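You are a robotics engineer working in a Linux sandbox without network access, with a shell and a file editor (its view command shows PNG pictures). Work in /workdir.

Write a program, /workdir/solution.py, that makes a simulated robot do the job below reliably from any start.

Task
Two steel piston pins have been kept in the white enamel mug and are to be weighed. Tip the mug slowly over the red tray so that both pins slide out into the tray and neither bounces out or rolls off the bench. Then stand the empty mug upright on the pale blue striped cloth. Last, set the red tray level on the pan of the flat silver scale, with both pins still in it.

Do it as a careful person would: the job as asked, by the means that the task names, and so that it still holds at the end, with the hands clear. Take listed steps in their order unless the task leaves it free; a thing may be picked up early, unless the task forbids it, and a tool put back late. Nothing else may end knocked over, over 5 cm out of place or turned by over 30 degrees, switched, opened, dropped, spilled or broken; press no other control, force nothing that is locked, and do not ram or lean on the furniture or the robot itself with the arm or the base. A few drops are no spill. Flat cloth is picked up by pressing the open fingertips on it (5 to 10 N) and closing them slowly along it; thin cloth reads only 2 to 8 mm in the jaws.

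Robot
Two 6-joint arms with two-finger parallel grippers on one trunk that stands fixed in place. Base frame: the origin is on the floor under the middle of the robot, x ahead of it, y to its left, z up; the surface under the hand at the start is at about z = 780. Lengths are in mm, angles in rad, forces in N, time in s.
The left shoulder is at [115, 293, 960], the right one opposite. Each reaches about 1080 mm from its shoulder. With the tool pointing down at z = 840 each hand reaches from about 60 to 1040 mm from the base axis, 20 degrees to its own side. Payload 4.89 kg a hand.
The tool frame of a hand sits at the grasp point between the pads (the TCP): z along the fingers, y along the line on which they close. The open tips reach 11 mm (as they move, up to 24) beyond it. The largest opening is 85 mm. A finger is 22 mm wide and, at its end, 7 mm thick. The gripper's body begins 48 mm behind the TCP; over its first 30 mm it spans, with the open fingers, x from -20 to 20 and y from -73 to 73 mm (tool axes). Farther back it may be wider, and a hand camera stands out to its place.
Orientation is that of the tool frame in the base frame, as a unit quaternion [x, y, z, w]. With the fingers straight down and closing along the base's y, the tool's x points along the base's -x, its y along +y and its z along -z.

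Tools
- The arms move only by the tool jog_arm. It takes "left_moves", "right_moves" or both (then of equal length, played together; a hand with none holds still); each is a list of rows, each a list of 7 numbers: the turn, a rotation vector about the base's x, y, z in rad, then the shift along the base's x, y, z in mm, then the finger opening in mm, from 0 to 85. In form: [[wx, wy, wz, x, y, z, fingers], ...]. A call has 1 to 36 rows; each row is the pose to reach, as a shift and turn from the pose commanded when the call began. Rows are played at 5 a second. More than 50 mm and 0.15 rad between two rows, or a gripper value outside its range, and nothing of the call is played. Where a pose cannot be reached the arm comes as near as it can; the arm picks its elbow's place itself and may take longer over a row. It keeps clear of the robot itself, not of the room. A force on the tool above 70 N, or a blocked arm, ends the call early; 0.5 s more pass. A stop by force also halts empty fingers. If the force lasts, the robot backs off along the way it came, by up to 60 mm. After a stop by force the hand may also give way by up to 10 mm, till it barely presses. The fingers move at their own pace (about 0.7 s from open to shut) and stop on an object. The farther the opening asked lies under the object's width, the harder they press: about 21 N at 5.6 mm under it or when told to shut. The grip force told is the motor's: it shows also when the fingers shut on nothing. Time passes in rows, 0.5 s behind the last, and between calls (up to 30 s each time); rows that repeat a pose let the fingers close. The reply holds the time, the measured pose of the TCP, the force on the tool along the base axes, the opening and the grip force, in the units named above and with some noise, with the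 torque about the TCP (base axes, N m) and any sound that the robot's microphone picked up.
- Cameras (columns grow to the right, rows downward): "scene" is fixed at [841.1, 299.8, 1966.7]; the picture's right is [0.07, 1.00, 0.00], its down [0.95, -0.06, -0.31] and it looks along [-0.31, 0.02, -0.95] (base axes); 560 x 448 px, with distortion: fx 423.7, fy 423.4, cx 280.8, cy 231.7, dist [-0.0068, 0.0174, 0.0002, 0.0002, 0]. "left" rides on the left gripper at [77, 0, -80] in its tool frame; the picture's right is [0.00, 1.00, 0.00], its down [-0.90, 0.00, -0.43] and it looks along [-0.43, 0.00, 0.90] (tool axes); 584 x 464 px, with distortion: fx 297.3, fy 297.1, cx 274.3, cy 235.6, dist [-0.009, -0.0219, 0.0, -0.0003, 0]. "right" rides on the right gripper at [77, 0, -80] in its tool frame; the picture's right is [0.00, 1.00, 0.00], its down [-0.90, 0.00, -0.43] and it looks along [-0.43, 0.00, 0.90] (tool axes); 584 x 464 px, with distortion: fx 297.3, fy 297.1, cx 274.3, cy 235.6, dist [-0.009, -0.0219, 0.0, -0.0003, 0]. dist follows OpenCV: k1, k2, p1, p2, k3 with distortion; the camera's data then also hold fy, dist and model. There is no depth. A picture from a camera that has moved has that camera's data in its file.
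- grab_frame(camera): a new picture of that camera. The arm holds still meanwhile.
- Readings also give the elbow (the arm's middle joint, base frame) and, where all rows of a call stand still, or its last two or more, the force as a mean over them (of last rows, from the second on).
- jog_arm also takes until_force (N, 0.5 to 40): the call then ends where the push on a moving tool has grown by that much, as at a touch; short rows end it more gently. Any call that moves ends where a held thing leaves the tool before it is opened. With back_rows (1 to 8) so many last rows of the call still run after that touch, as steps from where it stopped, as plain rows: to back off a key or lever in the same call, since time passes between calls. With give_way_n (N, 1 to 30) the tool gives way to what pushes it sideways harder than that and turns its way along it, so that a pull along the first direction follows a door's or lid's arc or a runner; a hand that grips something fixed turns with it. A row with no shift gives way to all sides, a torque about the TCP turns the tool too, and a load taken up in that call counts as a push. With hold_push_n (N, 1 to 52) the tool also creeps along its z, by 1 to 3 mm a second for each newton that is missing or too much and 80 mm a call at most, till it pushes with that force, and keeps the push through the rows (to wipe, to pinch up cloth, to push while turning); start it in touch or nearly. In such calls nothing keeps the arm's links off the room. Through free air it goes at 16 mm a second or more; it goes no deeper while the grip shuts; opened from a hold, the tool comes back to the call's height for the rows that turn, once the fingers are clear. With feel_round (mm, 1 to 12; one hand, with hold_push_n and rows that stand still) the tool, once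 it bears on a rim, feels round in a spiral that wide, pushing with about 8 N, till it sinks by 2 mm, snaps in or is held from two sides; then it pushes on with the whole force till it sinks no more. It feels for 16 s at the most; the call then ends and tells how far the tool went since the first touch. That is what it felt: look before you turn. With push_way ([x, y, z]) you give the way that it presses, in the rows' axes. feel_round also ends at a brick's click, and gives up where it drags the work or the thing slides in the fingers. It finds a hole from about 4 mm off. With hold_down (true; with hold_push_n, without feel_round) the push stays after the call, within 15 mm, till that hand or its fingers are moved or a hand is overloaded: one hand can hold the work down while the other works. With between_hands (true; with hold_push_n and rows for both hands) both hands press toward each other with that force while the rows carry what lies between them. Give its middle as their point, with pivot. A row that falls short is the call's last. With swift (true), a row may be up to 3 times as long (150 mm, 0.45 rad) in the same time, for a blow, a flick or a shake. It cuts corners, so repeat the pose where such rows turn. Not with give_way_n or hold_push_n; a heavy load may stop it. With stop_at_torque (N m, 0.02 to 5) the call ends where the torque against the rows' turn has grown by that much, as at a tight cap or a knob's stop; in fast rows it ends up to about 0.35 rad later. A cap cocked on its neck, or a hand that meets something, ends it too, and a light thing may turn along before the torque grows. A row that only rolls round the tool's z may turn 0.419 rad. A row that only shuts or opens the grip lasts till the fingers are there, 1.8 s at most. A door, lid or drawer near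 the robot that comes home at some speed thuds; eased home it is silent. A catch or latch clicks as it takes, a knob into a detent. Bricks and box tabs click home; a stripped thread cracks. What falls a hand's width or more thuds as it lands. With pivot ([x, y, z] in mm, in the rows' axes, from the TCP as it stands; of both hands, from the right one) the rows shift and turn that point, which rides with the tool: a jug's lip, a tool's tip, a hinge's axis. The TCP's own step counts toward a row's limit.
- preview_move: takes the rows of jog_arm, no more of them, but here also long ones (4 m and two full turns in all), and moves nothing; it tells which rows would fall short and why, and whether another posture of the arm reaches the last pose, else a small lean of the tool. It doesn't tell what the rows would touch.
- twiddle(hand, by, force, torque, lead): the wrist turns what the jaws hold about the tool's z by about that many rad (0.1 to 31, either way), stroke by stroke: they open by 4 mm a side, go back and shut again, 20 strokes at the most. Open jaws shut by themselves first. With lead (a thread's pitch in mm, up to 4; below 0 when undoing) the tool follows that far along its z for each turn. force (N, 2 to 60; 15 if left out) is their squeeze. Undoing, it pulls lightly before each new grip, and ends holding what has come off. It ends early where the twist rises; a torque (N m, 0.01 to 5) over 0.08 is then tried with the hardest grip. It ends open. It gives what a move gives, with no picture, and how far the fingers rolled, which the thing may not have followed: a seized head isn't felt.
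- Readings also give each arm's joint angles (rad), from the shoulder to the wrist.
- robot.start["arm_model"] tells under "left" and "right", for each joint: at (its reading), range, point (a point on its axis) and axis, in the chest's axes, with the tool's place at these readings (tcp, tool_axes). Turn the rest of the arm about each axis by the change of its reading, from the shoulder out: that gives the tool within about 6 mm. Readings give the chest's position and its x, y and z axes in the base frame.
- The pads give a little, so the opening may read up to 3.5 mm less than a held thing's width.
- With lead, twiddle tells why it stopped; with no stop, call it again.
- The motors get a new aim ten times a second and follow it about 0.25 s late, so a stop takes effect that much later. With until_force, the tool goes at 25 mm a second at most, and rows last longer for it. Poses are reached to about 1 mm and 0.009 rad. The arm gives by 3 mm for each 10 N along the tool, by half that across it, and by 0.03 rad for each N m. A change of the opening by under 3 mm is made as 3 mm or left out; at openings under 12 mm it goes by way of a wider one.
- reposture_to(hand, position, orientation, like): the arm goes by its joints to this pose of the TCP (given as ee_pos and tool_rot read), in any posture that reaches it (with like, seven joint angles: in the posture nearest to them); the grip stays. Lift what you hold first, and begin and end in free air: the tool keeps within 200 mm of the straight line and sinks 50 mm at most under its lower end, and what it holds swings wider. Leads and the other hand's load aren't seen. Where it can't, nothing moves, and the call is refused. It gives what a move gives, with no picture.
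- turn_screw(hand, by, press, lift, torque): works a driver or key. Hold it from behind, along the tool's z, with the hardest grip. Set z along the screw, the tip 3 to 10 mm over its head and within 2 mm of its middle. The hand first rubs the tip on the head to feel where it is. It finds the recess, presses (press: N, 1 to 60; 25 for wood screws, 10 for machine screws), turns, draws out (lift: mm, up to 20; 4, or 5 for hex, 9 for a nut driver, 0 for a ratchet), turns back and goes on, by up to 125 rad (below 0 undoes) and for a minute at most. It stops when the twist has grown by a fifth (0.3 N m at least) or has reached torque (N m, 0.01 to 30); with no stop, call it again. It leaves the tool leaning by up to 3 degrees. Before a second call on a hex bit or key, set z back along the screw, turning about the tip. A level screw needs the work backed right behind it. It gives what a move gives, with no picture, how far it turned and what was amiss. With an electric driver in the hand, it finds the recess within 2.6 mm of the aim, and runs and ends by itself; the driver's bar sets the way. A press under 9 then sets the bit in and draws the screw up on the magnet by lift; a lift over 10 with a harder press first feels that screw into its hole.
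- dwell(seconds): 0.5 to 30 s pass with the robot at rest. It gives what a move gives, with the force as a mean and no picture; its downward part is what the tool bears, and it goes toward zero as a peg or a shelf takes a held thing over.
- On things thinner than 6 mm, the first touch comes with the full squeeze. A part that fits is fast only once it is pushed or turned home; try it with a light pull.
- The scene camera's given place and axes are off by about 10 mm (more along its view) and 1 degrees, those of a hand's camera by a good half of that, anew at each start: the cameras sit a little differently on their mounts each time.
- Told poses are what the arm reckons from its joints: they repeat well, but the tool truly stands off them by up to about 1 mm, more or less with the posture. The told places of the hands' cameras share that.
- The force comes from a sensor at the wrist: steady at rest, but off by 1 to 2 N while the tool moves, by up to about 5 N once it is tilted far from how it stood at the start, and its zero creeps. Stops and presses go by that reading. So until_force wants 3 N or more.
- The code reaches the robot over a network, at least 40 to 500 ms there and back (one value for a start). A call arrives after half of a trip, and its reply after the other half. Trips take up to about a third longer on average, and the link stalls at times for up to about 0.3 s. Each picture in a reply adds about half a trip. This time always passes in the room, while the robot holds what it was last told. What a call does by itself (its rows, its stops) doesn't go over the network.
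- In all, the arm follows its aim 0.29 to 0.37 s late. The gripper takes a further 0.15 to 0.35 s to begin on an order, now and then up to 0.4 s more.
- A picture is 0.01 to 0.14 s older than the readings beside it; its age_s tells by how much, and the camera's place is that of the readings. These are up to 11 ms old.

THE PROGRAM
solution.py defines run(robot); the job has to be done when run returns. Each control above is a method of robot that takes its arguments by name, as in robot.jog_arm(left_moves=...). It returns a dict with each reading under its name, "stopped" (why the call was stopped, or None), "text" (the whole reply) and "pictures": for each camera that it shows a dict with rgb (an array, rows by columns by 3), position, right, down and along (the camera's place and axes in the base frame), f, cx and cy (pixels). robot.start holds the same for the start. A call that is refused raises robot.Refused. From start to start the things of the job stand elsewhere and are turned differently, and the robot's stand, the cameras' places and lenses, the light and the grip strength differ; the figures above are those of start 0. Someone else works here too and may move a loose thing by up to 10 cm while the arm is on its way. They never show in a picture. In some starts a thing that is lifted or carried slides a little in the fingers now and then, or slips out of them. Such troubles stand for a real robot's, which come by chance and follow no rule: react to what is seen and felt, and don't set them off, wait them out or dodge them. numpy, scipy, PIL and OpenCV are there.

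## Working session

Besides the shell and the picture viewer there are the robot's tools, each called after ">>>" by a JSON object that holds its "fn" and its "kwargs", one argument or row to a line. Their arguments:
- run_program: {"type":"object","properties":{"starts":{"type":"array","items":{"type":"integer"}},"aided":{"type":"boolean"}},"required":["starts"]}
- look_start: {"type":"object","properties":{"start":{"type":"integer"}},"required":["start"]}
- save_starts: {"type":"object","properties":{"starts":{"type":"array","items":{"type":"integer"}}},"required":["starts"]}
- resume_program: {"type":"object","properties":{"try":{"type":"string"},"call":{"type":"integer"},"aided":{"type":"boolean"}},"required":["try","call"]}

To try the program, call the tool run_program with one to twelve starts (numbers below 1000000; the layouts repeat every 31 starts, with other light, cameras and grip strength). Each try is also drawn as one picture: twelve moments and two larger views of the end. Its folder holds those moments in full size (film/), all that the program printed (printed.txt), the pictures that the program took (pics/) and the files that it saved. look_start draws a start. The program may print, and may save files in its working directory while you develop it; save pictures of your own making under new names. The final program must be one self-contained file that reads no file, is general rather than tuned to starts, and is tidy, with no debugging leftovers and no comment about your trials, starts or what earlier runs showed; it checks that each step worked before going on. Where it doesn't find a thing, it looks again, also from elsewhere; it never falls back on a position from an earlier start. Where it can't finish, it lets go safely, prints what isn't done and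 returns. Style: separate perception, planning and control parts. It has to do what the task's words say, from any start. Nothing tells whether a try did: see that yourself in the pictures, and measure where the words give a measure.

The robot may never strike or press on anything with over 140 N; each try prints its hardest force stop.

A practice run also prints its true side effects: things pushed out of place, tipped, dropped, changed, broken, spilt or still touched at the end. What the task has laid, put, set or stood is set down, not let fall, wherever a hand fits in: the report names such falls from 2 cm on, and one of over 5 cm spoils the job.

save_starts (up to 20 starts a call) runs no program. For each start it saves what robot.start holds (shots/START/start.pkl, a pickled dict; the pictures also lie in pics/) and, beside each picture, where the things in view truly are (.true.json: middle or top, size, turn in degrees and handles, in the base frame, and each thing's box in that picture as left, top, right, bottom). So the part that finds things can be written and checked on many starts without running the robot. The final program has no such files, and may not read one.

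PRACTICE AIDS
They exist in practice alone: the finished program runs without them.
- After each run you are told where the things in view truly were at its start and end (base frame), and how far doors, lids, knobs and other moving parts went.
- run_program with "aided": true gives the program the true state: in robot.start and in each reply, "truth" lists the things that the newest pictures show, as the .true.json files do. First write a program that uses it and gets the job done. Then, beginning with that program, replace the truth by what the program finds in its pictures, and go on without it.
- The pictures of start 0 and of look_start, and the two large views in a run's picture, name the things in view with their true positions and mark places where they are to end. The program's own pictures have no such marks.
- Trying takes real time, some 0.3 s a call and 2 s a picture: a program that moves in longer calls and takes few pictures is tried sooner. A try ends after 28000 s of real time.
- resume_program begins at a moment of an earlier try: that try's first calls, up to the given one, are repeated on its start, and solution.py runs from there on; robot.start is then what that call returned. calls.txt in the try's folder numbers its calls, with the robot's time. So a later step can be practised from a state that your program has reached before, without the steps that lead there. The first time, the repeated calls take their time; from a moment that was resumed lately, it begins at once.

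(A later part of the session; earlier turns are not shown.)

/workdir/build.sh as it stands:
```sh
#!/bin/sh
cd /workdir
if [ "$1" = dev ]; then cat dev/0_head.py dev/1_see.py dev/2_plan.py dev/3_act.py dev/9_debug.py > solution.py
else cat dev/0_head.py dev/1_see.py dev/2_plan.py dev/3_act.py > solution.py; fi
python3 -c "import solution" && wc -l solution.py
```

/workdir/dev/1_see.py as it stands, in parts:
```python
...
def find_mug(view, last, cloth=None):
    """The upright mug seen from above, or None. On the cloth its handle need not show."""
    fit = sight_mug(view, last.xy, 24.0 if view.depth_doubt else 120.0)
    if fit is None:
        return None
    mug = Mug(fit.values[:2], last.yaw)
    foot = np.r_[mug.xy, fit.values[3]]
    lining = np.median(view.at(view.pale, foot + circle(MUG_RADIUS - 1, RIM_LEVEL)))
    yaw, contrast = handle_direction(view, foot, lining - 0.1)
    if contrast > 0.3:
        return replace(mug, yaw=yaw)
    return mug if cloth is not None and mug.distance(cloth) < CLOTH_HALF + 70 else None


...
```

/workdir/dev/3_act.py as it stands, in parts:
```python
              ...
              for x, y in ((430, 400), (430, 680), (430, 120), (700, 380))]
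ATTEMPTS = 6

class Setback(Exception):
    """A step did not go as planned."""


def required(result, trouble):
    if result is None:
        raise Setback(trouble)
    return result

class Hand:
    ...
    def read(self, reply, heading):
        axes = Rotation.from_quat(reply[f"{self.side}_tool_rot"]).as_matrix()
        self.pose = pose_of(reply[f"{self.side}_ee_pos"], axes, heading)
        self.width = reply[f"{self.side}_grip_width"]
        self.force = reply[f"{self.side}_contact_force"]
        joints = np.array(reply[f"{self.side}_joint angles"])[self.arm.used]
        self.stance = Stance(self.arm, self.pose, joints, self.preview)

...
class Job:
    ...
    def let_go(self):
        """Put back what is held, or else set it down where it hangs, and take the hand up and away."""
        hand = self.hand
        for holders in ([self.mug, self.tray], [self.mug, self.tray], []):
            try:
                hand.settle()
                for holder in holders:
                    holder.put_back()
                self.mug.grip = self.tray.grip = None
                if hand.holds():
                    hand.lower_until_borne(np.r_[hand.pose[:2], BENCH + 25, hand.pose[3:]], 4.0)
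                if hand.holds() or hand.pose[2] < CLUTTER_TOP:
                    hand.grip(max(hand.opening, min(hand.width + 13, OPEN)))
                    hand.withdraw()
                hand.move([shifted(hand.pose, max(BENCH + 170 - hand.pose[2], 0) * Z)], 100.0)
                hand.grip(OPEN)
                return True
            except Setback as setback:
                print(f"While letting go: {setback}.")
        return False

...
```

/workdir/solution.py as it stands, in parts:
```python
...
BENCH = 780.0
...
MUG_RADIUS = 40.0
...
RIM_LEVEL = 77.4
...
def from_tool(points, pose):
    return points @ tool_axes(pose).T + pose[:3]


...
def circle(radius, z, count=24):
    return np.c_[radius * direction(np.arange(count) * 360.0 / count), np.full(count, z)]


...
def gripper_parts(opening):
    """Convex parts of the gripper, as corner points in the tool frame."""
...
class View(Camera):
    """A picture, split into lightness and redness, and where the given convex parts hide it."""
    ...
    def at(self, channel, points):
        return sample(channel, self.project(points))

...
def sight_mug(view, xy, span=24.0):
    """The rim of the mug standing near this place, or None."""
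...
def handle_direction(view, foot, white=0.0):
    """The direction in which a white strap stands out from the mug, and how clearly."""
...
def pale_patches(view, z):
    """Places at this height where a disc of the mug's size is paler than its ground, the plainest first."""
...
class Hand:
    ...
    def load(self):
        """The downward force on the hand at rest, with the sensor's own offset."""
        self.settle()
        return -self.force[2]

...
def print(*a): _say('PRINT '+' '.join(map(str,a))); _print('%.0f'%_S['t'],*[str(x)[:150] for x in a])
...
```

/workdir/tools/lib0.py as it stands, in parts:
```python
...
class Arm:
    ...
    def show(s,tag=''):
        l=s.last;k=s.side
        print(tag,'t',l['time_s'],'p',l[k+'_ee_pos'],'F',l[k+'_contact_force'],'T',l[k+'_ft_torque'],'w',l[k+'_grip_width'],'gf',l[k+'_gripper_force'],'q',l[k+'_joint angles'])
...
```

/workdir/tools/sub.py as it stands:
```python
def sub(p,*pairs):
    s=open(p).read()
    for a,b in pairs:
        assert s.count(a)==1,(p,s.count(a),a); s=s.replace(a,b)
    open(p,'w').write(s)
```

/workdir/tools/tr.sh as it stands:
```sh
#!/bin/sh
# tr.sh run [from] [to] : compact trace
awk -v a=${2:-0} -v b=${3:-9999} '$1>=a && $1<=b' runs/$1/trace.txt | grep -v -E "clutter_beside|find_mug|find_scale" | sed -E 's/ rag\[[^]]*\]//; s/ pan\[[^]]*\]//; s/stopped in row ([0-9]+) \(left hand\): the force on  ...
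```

View /workdir/runs/026_start106/film.png

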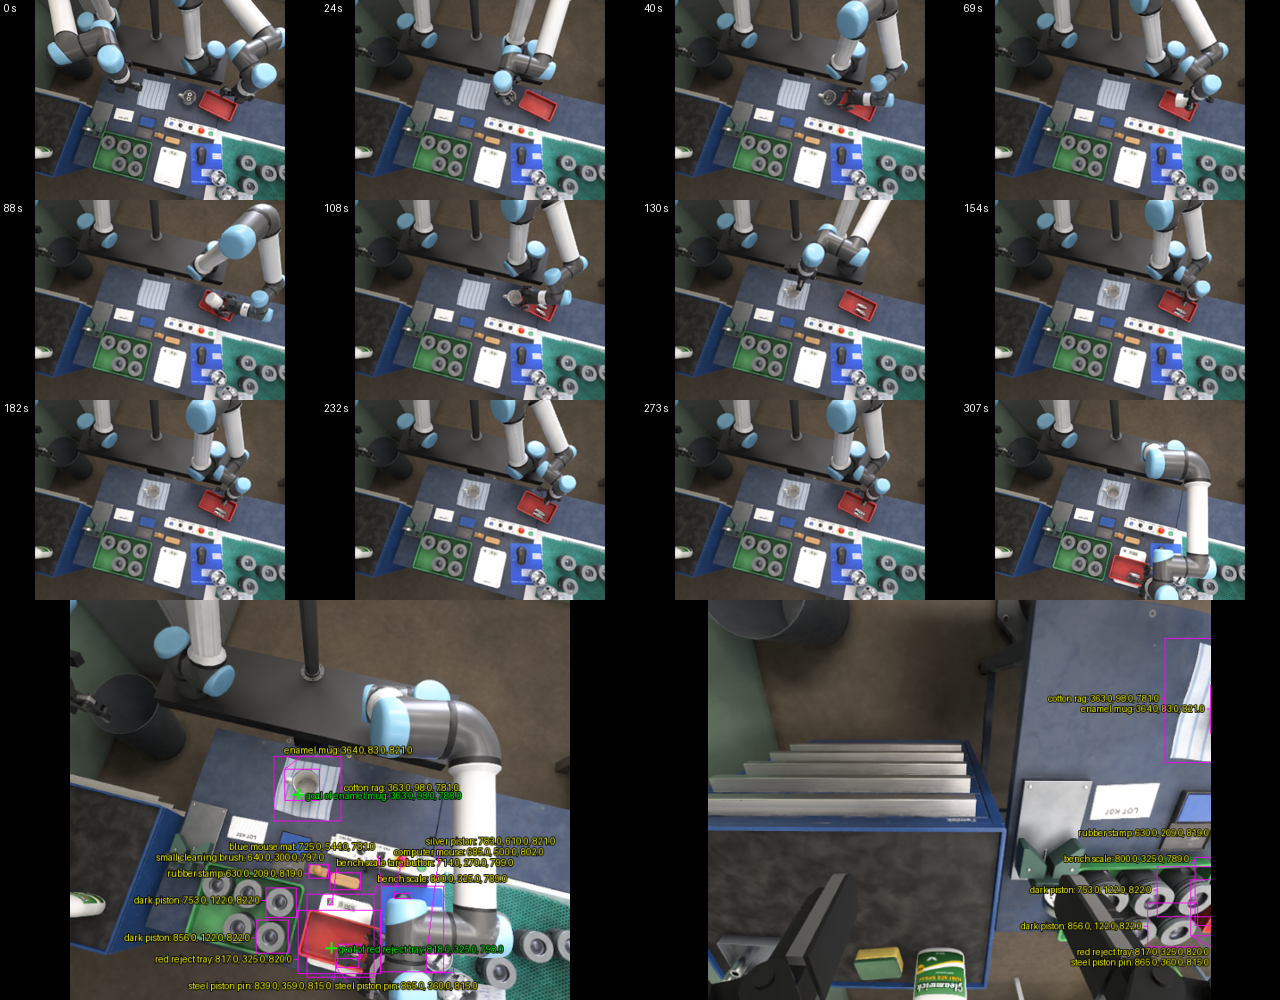

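```bash
cd /workdir && cat > /tmp/t5.py <<'E'
import sys; sys.path.insert(0,'/workdir')
import pickle, glob, numpy as np, cv2
import solution as S
from solution import *
import builtins; print=builtins.print
from multiprocessing import Pool
def view_of(e,mount=True):
    fingers=[from_tool(p,e['pose']) for p in gripper_parts(e['opening'])]
    return View(e['pic'],e['mount'] if mount else None,fingers)
def one(d):
    L=pickle.load(open(d,'rb')); out=[]; n=0
    mount=next(e['mount'] for e in L if e['mount'] is not None)
    mug0=L[0]['pose']
    for i,e in enumerate(L):
        if e['cam']!='left': continue
        if not (i==0 or 'locate_scale' in e['tag']): continue
        e=dict(e,mount=mount)
        for cal in (True,False):
            v=view_of(e,cal)
            for xy in pale_patches(v,BENCH+RIM_LEVEL)[:10]:
                if xy[0]<500: continue
                n+=1
                f=sight_mug(v,xy,24.)
                if f is not None:
                    foot=np.r_[f.values[:2],f.values[3]]
                    lining = np.median(v.at(v.pale, foot + circle(MUG_RADIUS - 1, RIM_LEVEL)))
                    out.append((d[5:17],i,cal,f.values[:2].round(),round(f.match,2),round(handle_direction(v,foot,lining-.1)[1],2)))
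    return n,out
with Pool(2) as p:
    N=0;O=[]
    for n,o in p.imap(one,sorted(glob.glob('runs/02[56]*/log.pkl'))): N+=n;O+=o
print(N,len(O))
for o in sorted(O,key=lambda o:-o[-1])[:10]: print(*o)
E
timeout 570 python3 /tmp/t5.py
```

```text
1046 108
026_start106 22 False [783. 591.] 0.87 0.81
026_start101 19 False [831. 640.] 0.73 0.78
026_start99/ 19 True [658. 881.] 0.82 0.47
026_start97/ 0 True [560. 331.] 0.68 0.42
025_start79/ 27 False [569. 435.] 0.66 0.38
025_start78/ 0 True [675. 918.] 0.67 0.31
026_start107 0 True [713. 925.] 0.73 0.31
026_start105 0 True [515. 239.] 0.7 0.29
025_start76/ 0 True [563. 238.] 0.67 0.28
026_start99/ 0 False [649. 866.] 0.88 0.28
```

```bash
cd /workdir && for d in runs/01[4-9]* runs/02*; do [ -f $d/trace.txt ] && awk -v d=$d '/ pic[0-9]+ /{tag=$4; pic=$3} /sight_mug -> S/{m=$0; sub(/.* m/,"",m); sub(/\).*/,"",m); last=m} /find_mug -> \(/{print last, d, pic, tag}' $d/trace.txt; done | sort -n > /tmp/m.txt; wc -l /tmp/m.txt; head -14 /tmp/m.txt
```

```text
262 /tmp/m.txt
0.81 runs/018_start41 pic28 stand_on_cloth/take/locate_mug
0.88 runs/018_start41 pic29 stand_on_cloth/take/locate_mug
0.98 runs/018_start43 pic5 pour/take/locate_mug
1.00 runs/014_start0 pic1 prepare/survey/locate_mug
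1.00 runs/014_start0 pic18 stand_on_cloth/stands_on_cloth/locate_mug
1.00 runs/014_start0 pic5 pour/take/locate_mug
1.00 runs/014_start1 pic1 prepare/survey/locate_mug
1.00 runs/014_start1 pic18 stand_on_cloth/stands_on_cloth/locate_mug
1.00 runs/014_start1 pic5 pour/take/locate_mug
1.00 runs/014_start12 pic1 prepare/survey/locate_mug
1.00 runs/014_start12 pic18 stand_on_cloth/stands_on_cloth/locate_mug
1.00 runs/014_start12 pic5 pour/take/locate_mug
1.00 runs/014_start16 pic1 prepare/survey/locate_mug
1.00 runs/014_start16 pic18 stand_on_cloth/stands_on_cloth/locate_mug
```

```bash
cd /workdir && cat > /tmp/e3.py <<'E'
exec(open('tools/sub.py').read())
sub('dev/1_see.py',
('''    """The upright mug seen from above, or None. On the cloth its handle need not show."""
    fit = sight_mug(view, last.xy, 24.0 if view.depth_doubt else 120.0)
    if fit is None:
''','''    """The upright mug seen from above, where its whole rim shows; or None. On the cloth its handle need not show."""
    fit = sight_mug(view, last.xy, 24.0 if view.depth_doubt else 120.0)
    if fit is None or fit.match < 0.9:
'''))
sub('dev/3_act.py',
("ATTEMPTS = 6","ATTEMPTS = 8"),
('''    """A step did not go as planned."""

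''','''    """A step did not go as planned."""


# A picture on which a fit breaks down is met in the same way as any other setback.
TROUBLES = (Setback, ValueError, cv2.error)

'''),
('''            except Setback as setback:
                print(f"While''','''            except TROUBLES as setback:
                print(f"While'''),
('''            except Setback as setback:
                print(f"Setback''','''            except TROUBLES as setback:
                print(f"Setback'''))
E
python3 /tmp/e3.py && ./build.sh && awk 'length>120 {print FILENAME": "FNR": "length}' solution.py; sed -n '/^# Control/,/^class Hand/p' solution.py; cat dev/0_head.py dev/1_see.py dev/2_plan.py dev/3_act.py dev/9_debug.py dev/drop_probe.py > solution.py; python3 -c "import solution"
```

```text
1669 solution.py
# Control
# ======================================================================================

OPEN = 85.0
SHUT = 0.0
ROWS_A_CALL = 30
RIGHT_HAND_PARKED = np.array([420.0, -420.0, 1180.0, 180.0, 0.0, 0.0])
WIDE_VIEWS = [np.array([x, y, 1200.0, 180.0, 0.0, 0.0])
              for x, y in ((430, 400), (430, 680), (430, 120), (700, 380))]
ATTEMPTS = 8


class Setback(Exception):
    """A step did not go as planned."""


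# A picture on which a fit breaks down is met in the same way as any other setback.
TROUBLES = (Setback, ValueError, cv2.error)


def required(result, trouble):
    if result is None:
        raise Setback(trouble)
    return result


class Hand:
```

>>> {"fn": "run_program", "kwargs": {
  "starts": [73,68,69,71],
  "aided": true
}}

```text
start 73: the program ran to its end; ended at 4187 s after 1587 calls; force stops 0; side effects: mug tipped; picture: runs/027_start73/film.png
truly, at the start (base frame, mm): enamel mug middle [390.0, 375.0, 820.0], turned -90.0 degrees; red reject tray middle [430.0, 698.0, 802.0], turned 77.0 degrees; steel piston pin middle [374.0, 390.0, 817.0], turned -90.0 degrees; steel piston pin middle [406.0, 390.0, 817.0], turned -90.0 degrees; cotton rag middle [413.0, 148.0, 781.0], its own corners [[306.0, 245.0, 781.0], [314.0, 47.0, 781.0], [513.0, 55.0, 781.0], [505.0, 252.0, 781.0]], 100% lying open; bench scale pan top [868.0, 375.0, 798.0], turned -90.0 degrees; red stop knob middle [588.0, 509.0, 852.0], slid to 0.0 (shut 0.0, open 7.0); green start button middle [588.0, 575.0, 826.0], slid to -0.0 (shut 0.0, open 2.0); extractor switch middle [585.0, 443.0, 834.0], turned to 40.0 degrees (shut -40.0, open 40.0); grade dial middle [585.0, 378.0, 834.0], turned to -45.0 degrees (shut -45.0, open 45.0); white lot card middle [605.0, -10.0, 781.0], turned -87.0 degrees; blue reset button middle [588.0, 319.0, 826.0], slid to -0.0 (shut 0.0, open 2.0); ink pad middle [650.0, 160.0, 788.0], turned -90.0 degrees; computer mouse middle [735.0, 550.0, 802.0], turned -78.0 degrees; small cleaning brush middle [690.0, 350.0, 797.0], turned -90.0 degrees; rubber stamp middle [680.0, 259.0, 819.0], turned -90.0 degrees
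truly, at the end (base frame, mm): enamel mug middle [384.0, 162.0, 819.0], turned -27.0 degrees; red reject tray middle [430.0, 698.0, 802.0], turned 77.0 degrees; steel piston pin middle [408.0, 678.0, 797.0], turned -12.0 degrees; steel piston pin middle [436.0, 671.0, 797.0], turned -11.0 degrees; cotton rag middle [417.0, 147.0, 781.0], its own corners [[310.0, 242.0, 781.0], [320.0, 45.0, 781.0], [518.0, 55.0, 781.0], [508.0, 252.0, 781.0]], 100% lying open; bench scale pan top [868.0, 375.0, 798.0], turned -90.0 degrees; gauge needle middle [746.0, -160.0, 903.0], turned to -0.0 degrees (shut 0.0, open 342.0); gauge plunger middle [725.0, -160.0, 802.0], slid to -0.0 (shut 0.0, open 10.0); white lot card middle [605.0, -10.0, 781.0], turned -87.0 degrees; dark piston middle [803.0, -32.0, 822.0], turned 60.0 degrees; dark piston middle [803.0, 70.0, 822.0], turned -15.0 degrees; ink pad middle [650.0, 160.0, 788.0], turned -90.0 degrees; green feed tray middle [855.0, 70.0, 800.0], turned -89.0 degrees; dark piston middle [803.0, 172.0, 822.0], turned -90.0 degrees; dark piston middle [906.0, 70.0, 822.0], turned -150.0 degrees; spray bottle middle [950.0, -380.0, 1005.0], turned -90.0 degrees
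truly, parts that move: red stop knob slides from 0 (shut) to 7 (open) mm: 0 at the start, 0 to 0 on the way, 0 at the end; green start button slides from 0 (shut) to 2 (open) mm: -0 at the start, -0 to -0 on the way, -0 at the end; extractor switch turns from -40 (shut) to 40 (open) degrees: 40 at the start, 40 to 40 on the way, 40 at the end; grade dial turns from -45 (shut) to 45 (open) degrees: -45 at the start, -45 to -45 on the way, -45 at the end; blue reset button slides from 0 (shut) to 2 (open) mm: -0 at the start, -0 to -0 on the way, -0 at the end; bench scale tare button slides from 0 (shut) to 2 (open) mm: -0 at the start, -0 to -0 on the way, -0 at the end; keyboard drawer slides from 0 (shut) to 240 (open) mm: 0 at the start, 0 to 0 on the way, 0 at the end; gauge plunger slides from 0 (shut) to 10 (open) mm: -0 at the start, -0 to -0 on the way, -0 at the end
118 laid at [368. 165.] 251 side
647 Setback: the mug was not found.
1104 Setback: the mug was not found.
1654 Setback: the mug was not found.
2162 Setback: the mug was not found.
2234 Setback: the mug has left its place.
2852 Setback: the mug was not found.
3496 Setback: the mug was not found.
4179 Setback: the mug was not found.
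4186 False

start 68: the program ran to its end; ended at 286 s after 137 calls; force stops 0; side effects: none; picture: runs/027_start68/film.png
truly, at the start (base frame, mm): enamel mug middle [340.0, 225.0, 820.0], turned -90.0 degrees; red reject tray middle [308.0, 557.0, 802.0], turned -73.0 degrees; steel piston pin middle [324.0, 240.0, 817.0], turned -90.0 degrees; steel piston pin middle [356.0, 240.0, 817.0], turned -90.0 degrees; cotton rag middle [363.0, -2.0, 781.0], its own corners [[256.0, 95.0, 781.0], [264.0, -103.0, 781.0], [463.0, -95.0, 781.0], [455.0, 102.0, 781.0]], 100% lying open; bench scale pan top [818.0, 225.0, 798.0], turned -90.0 degrees; green start button middle [538.0, 425.0, 826.0], slid to -0.0 (shut 0.0, open 2.0); red stop knob middle [538.0, 359.0, 852.0], slid to 0.0 (shut 0.0, open 7.0); blue reset button middle [538.0, 169.0, 826.0], slid to -0.0 (shut 0.0, open 2.0); grade dial middle [535.0, 228.0, 834.0], turned to -45.0 degrees (shut -45.0, open 45.0); dark piston middle [657.0, 663.0, 822.0], turned 28.0 degrees; rubber stamp middle [630.0, 109.0, 819.0], turned -90.0 degrees; ink pad middle [600.0, 10.0, 788.0], turned -90.0 degrees; extractor switch middle [535.0, 293.0, 834.0], turned to 40.0 degrees (shut -40.0, open 40.0); computer mouse middle [685.0, 400.0, 802.0], turned -78.0 degrees; small cleaning brush middle [640.0, 200.0, 797.0], turned -90.0 degrees
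truly, at the end (base frame, mm): enamel mug middle [379.0, -13.0, 821.0], turned -45.0 degrees; red reject tray middle [308.0, 557.0, 802.0], turned -73.0 degrees; steel piston pin middle [310.0, 518.0, 797.0], turned -168.0 degrees; steel piston pin middle [342.0, 525.0, 797.0], turned -160.0 degrees; cotton rag middle [362.0, -2.0, 781.0], its own corners [[256.0, 95.0, 781.0], [264.0, -103.0, 781.0], [462.0, -95.0, 781.0], [454.0, 102.0, 781.0]], 100% lying open; bench scale pan top [818.0, 225.0, 798.0], turned -90.0 degrees; blue reset button middle [538.0, 169.0, 826.0], slid to -0.0 (shut 0.0, open 2.0); ink pad middle [600.0, 10.0, 788.0], turned -90.0 degrees; extractor switch middle [535.0, 293.0, 834.0], turned to 40.0 degrees (shut -40.0, open 40.0); rubber stamp middle [630.0, 109.0, 819.0], turned -90.0 degrees; red stop knob middle [538.0, 359.0, 852.0], slid to 0.0 (shut 0.0, open 7.0); white lot card middle [555.0, -160.0, 781.0], turned -87.0 degrees; small cleaning brush middle [640.0, 200.0, 797.0], turned -90.0 degrees
truly, parts that move: green start button slides from 0 (shut) to 2 (open) mm: -0 at the start, -0 to -0 on the way, -0 at the end; red stop knob slides from 0 (shut) to 7 (open) mm: 0 at the start, 0 to 0 on the way, 0 at the end; blue reset button slides from 0 (shut) to 2 (open) mm: -0 at the start, -0 to -0 on the way, -0 at the end; grade dial turns from -45 (shut) to 45 (open) degrees: -45 at the start, -45 to -45 on the way, -45 at the end; extractor switch turns from -40 (shut) to 40 (open) degrees: 40 at the start, 40 to 40 on the way, 40 at the end; keyboard drawer slides from 0 (shut) to 240 (open) mm: 0 at the start, 0 to 0 on the way, 0 at the end; bench scale tare button slides from 0 (shut) to 2 (open) mm: -0 at the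 start, -0 to -0 on the way, -0 at the end
104 laid at [357. 153.] 249 side
189 Setback: the mug has left its place.
285 True

start 69: the program ran to its end; ended at 2979 s after 1199 calls; force stops 0; side effects: mug tipped; picture: runs/027_start69/film.png
truly, at the start (base frame, mm): enamel mug middle [340.0, 275.0, 820.0], turned -90.0 degrees; red reject tray middle [394.0, 608.0, 802.0], turned -115.0 degrees; steel piston pin middle [324.0, 290.0, 817.0], turned -90.0 degrees; steel piston pin middle [356.0, 290.0, 817.0], turned -90.0 degrees; cotton rag middle [363.0, 48.0, 781.0], its own corners [[256.0, 145.0, 781.0], [264.0, -53.0, 781.0], [463.0, -45.0, 781.0], [455.0, 152.0, 781.0]], 100% lying open; bench scale pan top [818.0, 275.0, 798.0], turned -90.0 degrees; green start button middle [538.0, 475.0, 826.0], slid to -0.0 (shut 0.0, open 2.0); red stop knob middle [538.0, 409.0, 852.0], slid to 0.0 (shut 0.0, open 7.0); dark piston middle [657.0, 713.0, 822.0], turned 28.0 degrees; blue reset button middle [538.0, 219.0, 826.0], slid to -0.0 (shut 0.0, open 2.0)
truly, at the end (base frame, mm): enamel mug middle [337.0, 80.0, 820.0], turned 85.0 degrees; red reject tray middle [394.0, 608.0, 802.0], turned -115.0 degrees; steel piston pin middle [408.0, 598.0, 797.0], turned 128.0 degrees; steel piston pin middle [424.0, 561.0, 797.0], turned 153.0 degrees; cotton rag middle [364.0, 55.0, 781.0], its own corners [[263.0, 157.0, 781.0], [260.0, -40.0, 781.0], [459.0, -43.0, 781.0], [462.0, 154.0, 781.0]], 100% lying open; bench scale pan top [818.0, 275.0, 798.0], turned -90.0 degrees; white lot card middle [555.0, -110.0, 781.0], turned -87.0 degrees; gauge plunger middle [675.0, -260.0, 802.0], slid to -0.0 (shut 0.0, open 10.0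); dark piston middle [753.0, -132.0, 822.0], turned 60.0 degrees; dark piston middle [753.0, -30.0, 822.0], turned -15.0 degrees; ink pad middle [600.0, 60.0, 788.0], turned -90.0 degrees; dark piston middle [753.0, 72.0, 822.0], turned -90.0 degrees; green feed tray middle [805.0, -30.0, 800.0], turned -89.0 degrees; rubber stamp middle [630.0, 159.0, 819.0], turned -90.0 degrees; dark piston middle [856.0, -30.0, 822.0], turned -150.0 degrees; blue reset button middle [538.0, 219.0, 826.0], slid to -0.0 (shut 0.0, open 2.0)
truly, parts that move: green start button slides from 0 (shut) to 2 (open) mm: -0 at the start, -0 to -0 on the way, -0 at the end; red stop knob slides from 0 (shut) to 7 (open) mm: 0 at the start, 0 to 0 on the way, 0 at the end; blue reset button slides from 0 (shut) to 2 (open) mm: -0 at the start, -0 to -0 on the way, -0 at the end; extractor switch turns from -40 (shut) to 40 (open) degrees: 40 at the start, 40 to 40 on the way, 40 at the end; grade dial turns from -45 (shut) to 45 (open) degrees: -45 at the start, -45 to -45 on the way, -45 at the end; bench scale tare button slides from 0 (shut) to 2 (open) mm: -0 at the start, -0 to -0 on the way, -0 at the end; keyboard drawer slides from 0 (shut) to 240 (open) mm: 0 at the start, 0 to 0 on the way, 0 at the end; gauge plunger slides from 0 (shut) to 10 (open) mm: -0 at the start, -0 to -0 on the way, -0 at the end
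120 laid at [342.  61.] 12 side
530 Setback: the mug was not found.
853 Setback: the mug was not found.
1273 Setback: the mug was not found.
1634 Setback: the mug was not found.
1968 Setback: the mug was not found.
2334 Setback: the mug was not found.
2652 Setback: the mug was not found.
2972 Setback: the mug was not found.
2979 False

start 71: the program ran to its end; ended at 172 s after 92 calls; force stops 0; side effects: none; picture: runs/027_start71/film.png
truly, at the start (base frame, mm): enamel mug middle [390.0, 325.0, 820.0], turned -90.0 degrees; red reject tray middle [444.0, 632.0, 802.0], turned -136.0 degrees; steel piston pin middle [374.0, 340.0, 817.0], turned -90.0 degrees; steel piston pin middle [406.0, 340.0, 817.0], turned -90.0 degrees; cotton rag middle [413.0, 98.0, 781.0], its own corners [[306.0, 195.0, 781.0], [314.0, -3.0, 781.0], [513.0, 5.0, 781.0], [505.0, 202.0, 781.0]], 100% lying open; bench scale pan top [868.0, 325.0, 798.0], turned -90.0 degrees; red stop knob middle [588.0, 459.0, 852.0], slid to 0.0 (shut 0.0, open 7.0); green start button middle [588.0, 525.0, 826.0], slid to -0.0 (shut 0.0, open 2.0); extractor switch middle [585.0, 392.0, 834.0], turned to 40.0 degrees (shut -40.0, open 40.0); grade dial middle [585.0, 328.0, 834.0], turned to -45.0 degrees (shut -45.0, open 45.0)
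truly, at the end (base frame, mm): enamel mug middle [404.0, 86.0, 821.0], turned -125.0 degrees; red reject tray middle [444.0, 632.0, 802.0], turned -136.0 degrees; steel piston pin middle [404.0, 633.0, 797.0], turned -52.0 degrees; steel piston pin middle [445.0, 584.0, 797.0], turned 126.0 degrees; cotton rag middle [413.0, 98.0, 781.0], its own corners [[306.0, 194.0, 781.0], [314.0, -3.0, 781.0], [513.0, 5.0, 781.0], [505.0, 202.0, 781.0]], 100% lying open; bench scale pan top [868.0, 325.0, 798.0], turned -90.0 degrees; blue reset button middle [588.0, 269.0, 826.0], slid to -0.0 (shut 0.0, open 2.0); grade dial middle [585.0, 328.0, 834.0], turned to -45.0 degrees (shut -45.0, open 45.0); ink pad middle [650.0, 110.0, 788.0], turned -90.0 degrees; extractor switch middle [585.0, 392.0, 834.0], turned to 40.0 degrees (shut -40.0, open 40.0); rubber stamp middle [680.0, 209.0, 819.0], turned -90.0 degrees; red stop knob middle [588.0, 459.0, 852.0], slid to 0.0 (shut 0.0, open 7.0); white lot card middle [605.0, -60.0, 781.0], turned -87.0 degrees; small cleaning brush middle [690.0, 300.0, 797.0], turned -90.0 degrees
truly, parts that move: red stop knob slides from 0 (shut) to 7 (open) mm: 0 at the start, 0 to 0 on the way, 0 at the end; green start button slides from 0 (shut) to 2 (open) mm: -0 at the start, -0 to -0 on the way, -0 at the end; extractor switch turns from -40 (shut) to 40 (open) degrees: 40 at the start, 40 to 40 on the way, 40 at the end; grade dial turns from -45 (shut) to 45 (open) degrees: -45 at the start, -45 to -45 on the way, -45 at the end; blue reset button slides from 0 (shut) to 2 (open) mm: -0 at the start, -0 to -0 on the way, -0 at the end; bench scale tare button slides from 0 (shut) to 2 (open) mm: -0 at the start, -0 to -0 on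 the way, -0 at the end
103 laid at [409. 360.] 340 side
171 True
```

```bash
cd /workdir && f(){ tools/tr.sh $1 $2 $3 | sed -E 's/ (pin|tray)\[[^]]*\]//g' | grep -v PREVIEW | cut -c1-230; }; echo 73; f 027_start73 115 215; echo ...; f 027_start73 2160 2260; echo 69; f 027_start69 118 215; echo 68; f 027_start68 100 200
```

```text
73

 117.6 #55 dwell load/settle F[0.9,1.1,-1.7] T[-0.02,-0.06,-0.08] w85.2
 117.6 PRINT laid at [368. 165.] 251 side
 121.4 #58 pic15 stands_on_cloth/locate_mug [305,249,1096,270,11,0] w85.2 mug[384,162,819,-27,78] | sight_mug=None (1.0s)
 127.8 #61 pic16 locate_mug/wide_views [430,400,1200,180,0,0] w85.2 mug[384,162,819,-27,78] | strayed_mug_guesses=[(368,172,y0) (365,157,y0 TILT88) (571,328,y0)]
 133.6 #64 pic17 stands_on_cloth/locate_mug [369,232,1096,270,11,0] w85.2 mug[384,162,819,-27,78] | sight_mug=None
 137.4 #67 pic18 stands_on_cloth/locate_mug [365,216,1096,270,12,0] w85.2 mug[384,162,819,-27,78] | sight_mug=None | sight_fallen_mug=None (2.3s)
 152.2 #71 pic19 locate_mug/look_round [448,157,987,0,-33,0] w85.2 mug[384,162,819,-27,78] | sight_fallen_mug=None (2.0s)
 159.5 #74 pic20 locate_mug/look_round [365,239,986,90,-34,0] w85.2 mug[384,162,819,-27,78] | sight_fallen_mug=None (1.9s)
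 166.7 #77 pic21 locate_mug/look_round [282,158,987,180,-33,0] w85.2 mug[384,162,819,-27,78] | sight_fallen_mug=None (2.4s)
 174.4 #80 pic22 locate_mug/look_round [365,75,986,270,-33,0] w85.2 mug[384,162,819,-27,78] | sight_fallen_mug=None (2.3s)
 181.3 #83 pic23 stands_on_cloth/locate_mug [571,387,1097,270,12,0] w85.2 mug[384,162,819,-27,78] | sight_mug=None
 181.3 #84 pic24 locate_mug/wide_views [571,387,1097,270,12,0] w85.2 mug[384,162,819,-27,78] | strayed_mug_guesses=[(230,154,y0 TILT88) (236,457,y0 TILT88) (602,10,y0 TILT88)]
 188.3 #87 pic25 stands_on_cloth/locate_mug [230,214,1095,270,11,0] w85.2 mug[384,162,819,-27,78] | sight_mug=None | sight_fallen_mug=None (2.6s)
 203.5 #91 pic26 locate_mug/look_round [311,154,986,0,-33,0] w85.2 mug[384,162,819,-27,78] | sight_fallen_mug=None (2.5s)
 211.1 #94 pic27 locate_mug/look_round [258,231,987,70,-34,0] w85.2 mug[384,162,819,-27,78] | sight_fallen_mug=None (3.4s)
...

2161.9 #832 pic268 locate_mug/look_round [602,-73,987,270,-33,0] w85.2 mug[384,162,819,-27,78] | sight_fallen_mug=None (2.0s)
2161.9 PRINT Setback: the mug was not found.
2166.4 #833 dwell let_go/settle F[0.6,0.8,-1.1] T[0.0,0.03,0.1] w85.2
2173.5 #838 pic269 stands_on_cloth/locate_mug [304,249,1096,270,11,0] w85.2 mug[384,162,819,-27,78] | sight_mug=None
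2179.6 #841 pic270 locate_mug/wide_views [431,400,1200,180,0,0] w85.2 mug[384,162,819,-27,78] | strayed_mug_guesses=[(368,172,y0) (365,157,y0 TILT88) (571,328,y0)]
2185.5 #844 pic271 stands_on_cloth/locate_mug [368,232,1096,270,12,0] w85.2 mug[384,162,819,-27,78] | sight_mug=None
2189.1 #847 pic272 stands_on_cloth/locate_mug [365,217,1096,270,12,0] w85.2 mug[384,162,819,-27,78] | sight_mug=None | sight_fallen_mug=None (2.4s)
2204.1 #851 pic273 locate_mug/look_round [448,156,986,0,-33,0] w85.2 mug[384,162,819,-27,78] | sight_fallen_mug=None (2.3s)
2211.7 #854 pic274 locate_mug/look_round [365,240,987,90,-34,0] w85.2 mug[384,162,819,-27,78] | sight_fallen_mug=None (2.1s)
2219.1 #857 pic275 locate_mug/look_round [282,157,987,180,-33,0] w85.2 mug[384,162,819,-27,78] | sight_fallen_mug=None (2.0s)
2226.4 #860 pic276 locate_mug/look_round [365,75,986,270,-33,0] w85.2 mug[384,162,819,-27,78] | sight_fallen_mug=(374,169,y254 TILT79) (2.4s) | plan_fallen_grasp=[G(-5,51,p68,h0) R3[366,143,922,254,-11,0]]
2233.6 #864 pic277 take/reach_for_fallen [366,142,922,253,-12,0] w85.2 mug[384,162,819,-27,78] | sight_fallen_mug=None (2.3s)
2233.6 PRINT Setback: the mug has left its place.
2238.3 #865 dwell let_go/settle F[0.1,0.4,-0.6] T[-0.03,-0.03,0.02] w85.2
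2244.3 #870 pic278 stands_on_cloth/locate_mug [374,229,1096,270,12,0] w85.2 mug[384,162,819,-27,78] | sight_mug=None | sight_fallen_mug=None (2.8s)
2252.1 #873 pic279 locate_mug/look_round [351,90,987,254,-34,0] w85.2 mug[384,162,819,-27,78] | sight_fallen_mug=None (2.5s)
69

 119.8 #56 dwell load/settle F[0.4,-0.5,-1.0] T[0.1,0.08,0.03] w85.1
 119.8 PRINT laid at [342. 61.] 12 side
 130.2 #60 pic15 stands_on_cloth/locate_mug [289,180,1096,270,12,0] w85.1 mug[337,80,820,85,75] | sight_mug=None
 136.4 #63 pic16 locate_mug/wide_views [431,401,1200,180,0,0] w85.1 mug[337,80,820,85,75] | strayed_mug_guesses=[(316,76,y0) (314,61,y0 TILT88) (593,100,y0)]
 142.1 #66 pic17 stands_on_cloth/locate_mug [315,135,1097,270,12,0] w85.1 mug[337,80,820,85,75] | sight_mug=None
 145.6 #69 pic18 stands_on_cloth/locate_mug [314,120,1096,270,11,0] w85.1 mug[337,80,820,85,75] | sight_mug=None | sight_fallen_mug=None (2.1s)
 159.9 #73 pic19 locate_mug/look_round [396,61,987,0,-34,0] w85.1 mug[337,80,820,85,75] | sight_fallen_mug=None (2.4s)
 167.4 #76 pic20 locate_mug/look_round [315,144,987,90,-33,0] w85.1 mug[337,80,820,85,75] | sight_fallen_mug=None (2.5s)
 175.2 #79 pic21 locate_mug/look_round [231,61,987,180,-34,0] w85.1 mug[337,80,820,85,75] | sight_fallen_mug=None (1.7s)
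 182.0 #82 pic22 locate_mug/look_round [314,-22,986,270,-33,0] w85.1 mug[337,80,820,85,75] | sight_fallen_mug=None (2.2s)
 188.7 #85 pic23 stands_on_cloth/locate_mug [593,159,1096,270,12,0] w85.1 mug[337,80,820,85,75] | sight_mug=None
 188.7 #86 pic24 locate_mug/wide_views [593,159,1096,270,12,0] w85.1 mug[337,80,820,85,75] | strayed_mug_guesses=[(290,64,y0 TILT88) (533,-80,y0 TILT88)]
 195.0 #89 pic25 stands_on_cloth/locate_mug [289,124,1097,270,12,0] w85.1 mug[337,80,820,85,75] | sight_mug=None | sight_fallen_mug=None (2.5s)
 210.0 #93 pic26 locate_mug/look_round [373,64,986,0,-34,0] w85.1 mug[337,80,820,85,75] | sight_fallen_mug=None (2.5s)
68

 100.7 #53 dwell load/settle F[0.4,1.7,4.2] T[-0.29,0.42,-0.14] w85.1
 104.5 #55 dwell load/settle F[0.6,2.1,3.7] T[-0.31,0.4,-0.18] w85.1
 104.5 PRINT laid at [357. 153.] 249 side
 108.0 #58 pic15 stands_on_cloth/locate_mug [366,282,1096,270,12,0] w85.1 mug[354,138,815,-30,88] | sight_mug=None
 113.4 #61 pic16 locate_mug/wide_views [430,400,1200,180,0,0] w85.1 mug[354,138,815,-30,88] | strayed_mug_guesses=[(353,151,y0) (527,472,y0 TILT88)]
 118.7 #64 pic17 stands_on_cloth/locate_mug [353,210,1096,270,11,0] w85.1 mug[354,138,815,-30,88] | sight_mug=None
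 123.7 #67 pic18 stands_on_cloth/locate_mug [527,532,1097,270,12,0] w85.1 mug[354,138,815,-30,88] | sight_mug=None (1.0s) | sight_fallen_mug=None (3.5s)
 133.4 #70 pic19 locate_mug/look_round [610,472,986,360,-33,0] w85.1 mug[354,138,815,-30,88] | sight_fallen_mug=None (1.7s)
 146.0 #74 pic20 locate_mug/look_round [528,554,986,90,-34,0] w85.1 mug[354,138,815,-30,88] | sight_fallen_mug=None (2.3s)
 153.0 #77 pic21 locate_mug/look_round [444,472,987,180,-33,0] w85.1 mug[354,138,815,-30,88] | sight_fallen_mug=None (2.4s)
 160.2 #80 pic22 locate_mug/look_round [526,390,986,270,-33,0] w85.1 mug[354,138,815,-30,88] | sight_fallen_mug=None (1.8s)
 160.2 #81 pic23 locate_mug/wide_views [526,390,986,270,-33,0] w85.1 mug[354,138,815,-30,88] | strayed_mug_guesses=[(344,154,y0 TILT88) (346,152,y0) (529,167,y0)]
 166.5 #84 pic24 stands_on_cloth/locate_mug [344,213,1096,270,12,0] w85.1 mug[354,138,815,-30,88] | sight_mug=None | sight_fallen_mug=None (2.6s)
 181.1 #88 pic25 locate_mug/look_round [426,154,987,0,-33,0] w85.1 mug[354,138,815,-30,88] | sight_fallen_mug=(343,144,y61 TILT90) (2.3s) | plan_fallen_grasp=[G(-5,51,p68,h0) R3[365,183,908,61,-22,0]]
 188.9 #92 pic26 take/reach_for_fallen [365,183,908,60,-22,0] w85.1 mug[354,138,815,-30,88] | sight_fallen_mug=None (2.3s)
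 188.9 PRINT Setback: the mug has left its place.
 193.3 #93 dwell let_go/settle F[-1.1,-1.2,-0.7] T[0.1,-0.15,0.07] w85.1
```

```bash
cd /workdir && python3 tools/pics.py view/a.png 3 1.0 027_start73:17,18,21,22 027_start69:17,18 2>&1 | tail -3; cat tools/pics.py
```

```text
import pickle,sys,cv2,glob,numpy as np
# pics.py out cols scale run:idx[,idx] ...
out,cols,sc=sys.argv[1],int(sys.argv[2]),float(sys.argv[3]); ims=[]
for a in sys.argv[4:]:
    d,idx=a.split(':'); L=pickle.load(open('runs/'+d+'/log.pkl','rb'))
    for k in idx.split(','):
      for n in ([int(k)] if k.lstrip('-').isdigit() else [j for j,e in enumerate(L) if e['tag'].endswith(k)]):
        e=L[n]; i=cv2.resize(e['pic']['rgb'][...,::-1].copy(),None,fx=sc,fy=sc,interpolation=cv2.INTER_AREA if sc<1 else cv2.INTER_CUBIC)
        cv2.putText(i,'%s %d %s'%(d.split('_')[-1],n,e['tag'][-18:]),(3,12),0,0.42,(0,255,255),1); ims.append(i)
h=max(i.shape[0] for i in ims);w=max(i.shape[1] for i in ims)
M=np.zeros(((len(ims)+cols-1)//cols*h,cols*w,3),np.uint8)
for k,i in enumerate(ims): M[k//cols*h:k//cols*h+i.shape[0],k%cols*w:k%cols*w+i.shape[1]]=i
cv2.imwrite(out,M)
```

View /workdir/view/a.png

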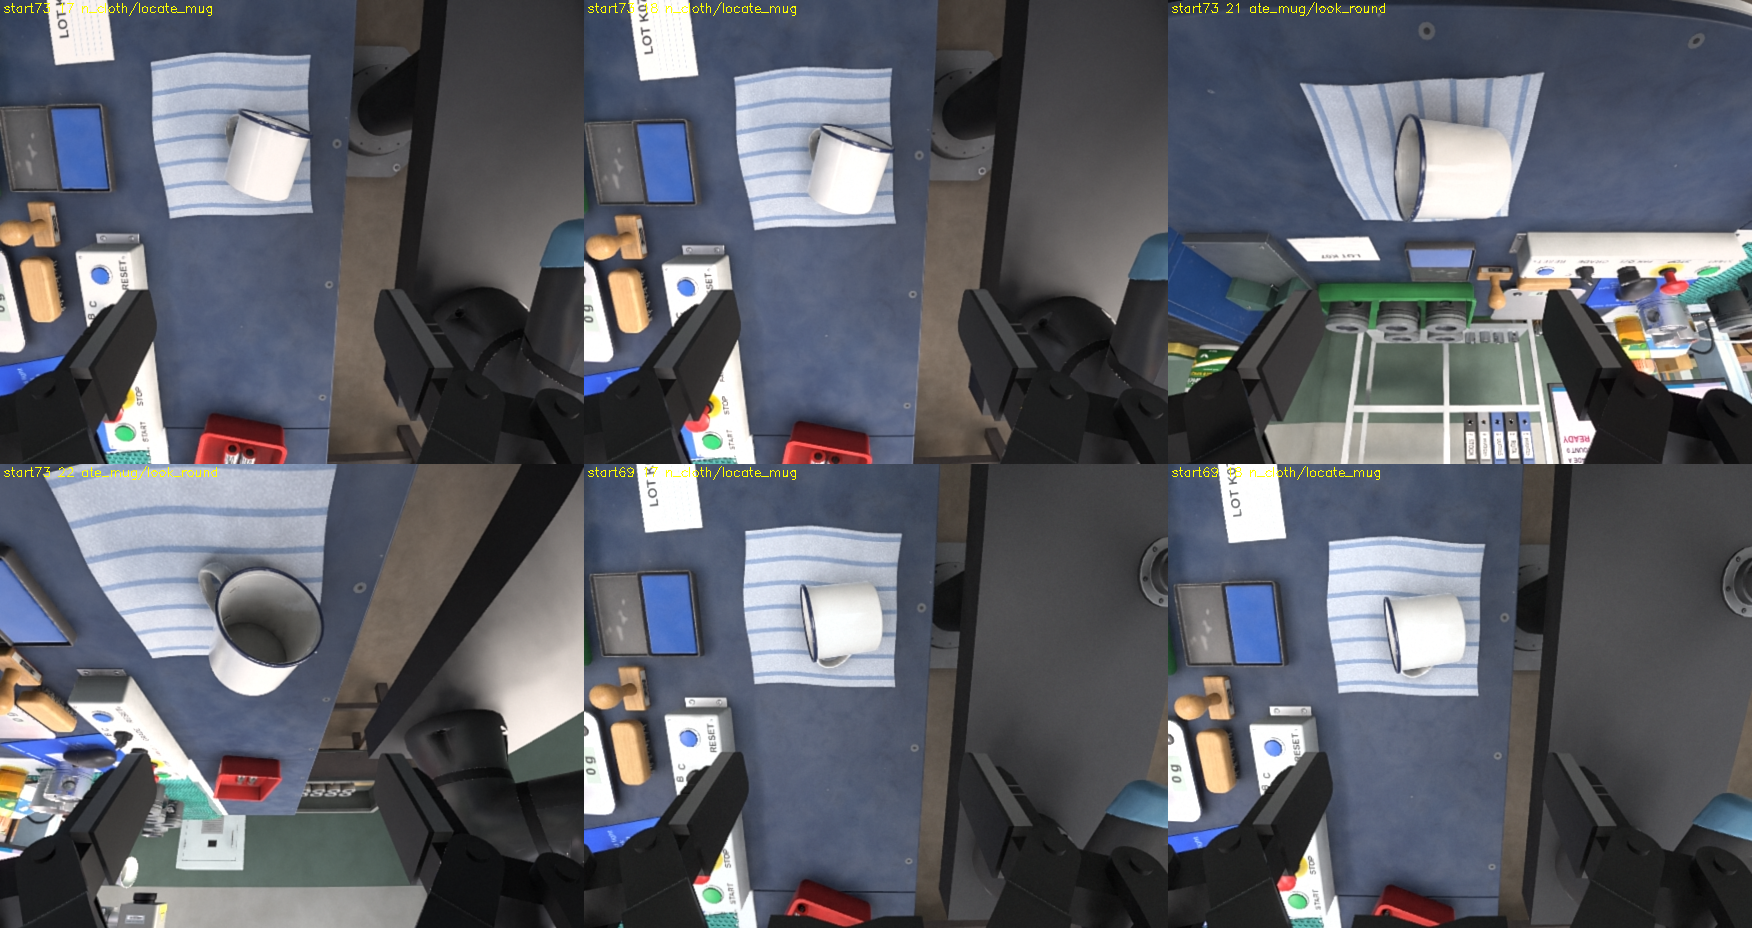

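```bash
cd /workdir && ./build.sh && ls -ld --time-style=full-iso runs/026_start97 runs/026_start108 runs/027* && f(){ tools/tr.sh $1 $2 $3 | sed -E 's/ (pin|tray)\[[^]]*\]//g' | grep -v PREVIEW | cut -c1-230; }; f 027_start68 188 250
```

```text
1669 solution.py
drwxr-xr-x 4 agent agent 4096 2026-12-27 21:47:38.373721063 +0000 runs/026_start108
drwxr-xr-x 4 agent agent 4096 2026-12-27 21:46:04.589717831 +0000 runs/026_start97
drwxr-xr-x 4 agent agent 4096 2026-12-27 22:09:04.509765389 +0000 runs/027_start68
drwxr-xr-x 4 agent agent 4096 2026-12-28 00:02:13.001999350 +0000 runs/027_start69
drwxr-xr-x 4 agent agent 4096 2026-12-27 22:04:06.921755133 +0000 runs/027_start71
drwxr-xr-x 4 agent agent 4096 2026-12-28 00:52:02.758102390 +0000 runs/027_start73

 188.9 #92 pic26 take/reach_for_fallen [365,183,908,60,-22,0] w85.1 mug[354,138,815,-30,88] | sight_fallen_mug=None (2.3s)
 188.9 PRINT Setback: the mug has left its place.
 193.3 #93 dwell let_go/settle F[-1.1,-1.2,-0.7] T[0.1,-0.15,0.07] w85.1
 205.1 #99 pic27 stands_on_cloth/locate_mug [343,203,1096,270,11,0] w85.1 mug[354,138,815,-30,88] | sight_mug=None | sight_fallen_mug=None (2.5s)
 217.8 #103 pic28 locate_mug/look_round [383,215,986,61,-34,0] w85.1 mug[354,138,815,-30,88] | sight_fallen_mug=None (2.2s)
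 224.7 #106 pic29 locate_mug/look_round [271,184,987,151,-33,0] w85.1 mug[354,138,815,-30,88] | sight_fallen_mug=None (2.4s)
 231.9 #109 pic30 locate_mug/look_round [302,72,987,241,-34,0] w85.1 mug[354,138,815,-30,88] | sight_fallen_mug=(343,143,y242 TILT88) (2.4s) | plan_fallen_grasp=[G(-5,51,p68,h0) R3[324,106,911,242,-20,0]]
 238.0 #113 pic31 take/reach_for_fallen [324,105,911,242,-20,0] w85.1 mug[354,138,815,-30,88] | sight_fallen_mug=(343,143,y242 TILT88) (1.6s)
 245.2 #116 pic32 take/close_on [338,134,827,242,-20,0] w85.1 mug[354,137,814,-30,88] | held=G(-5,51,p67,h0)
```

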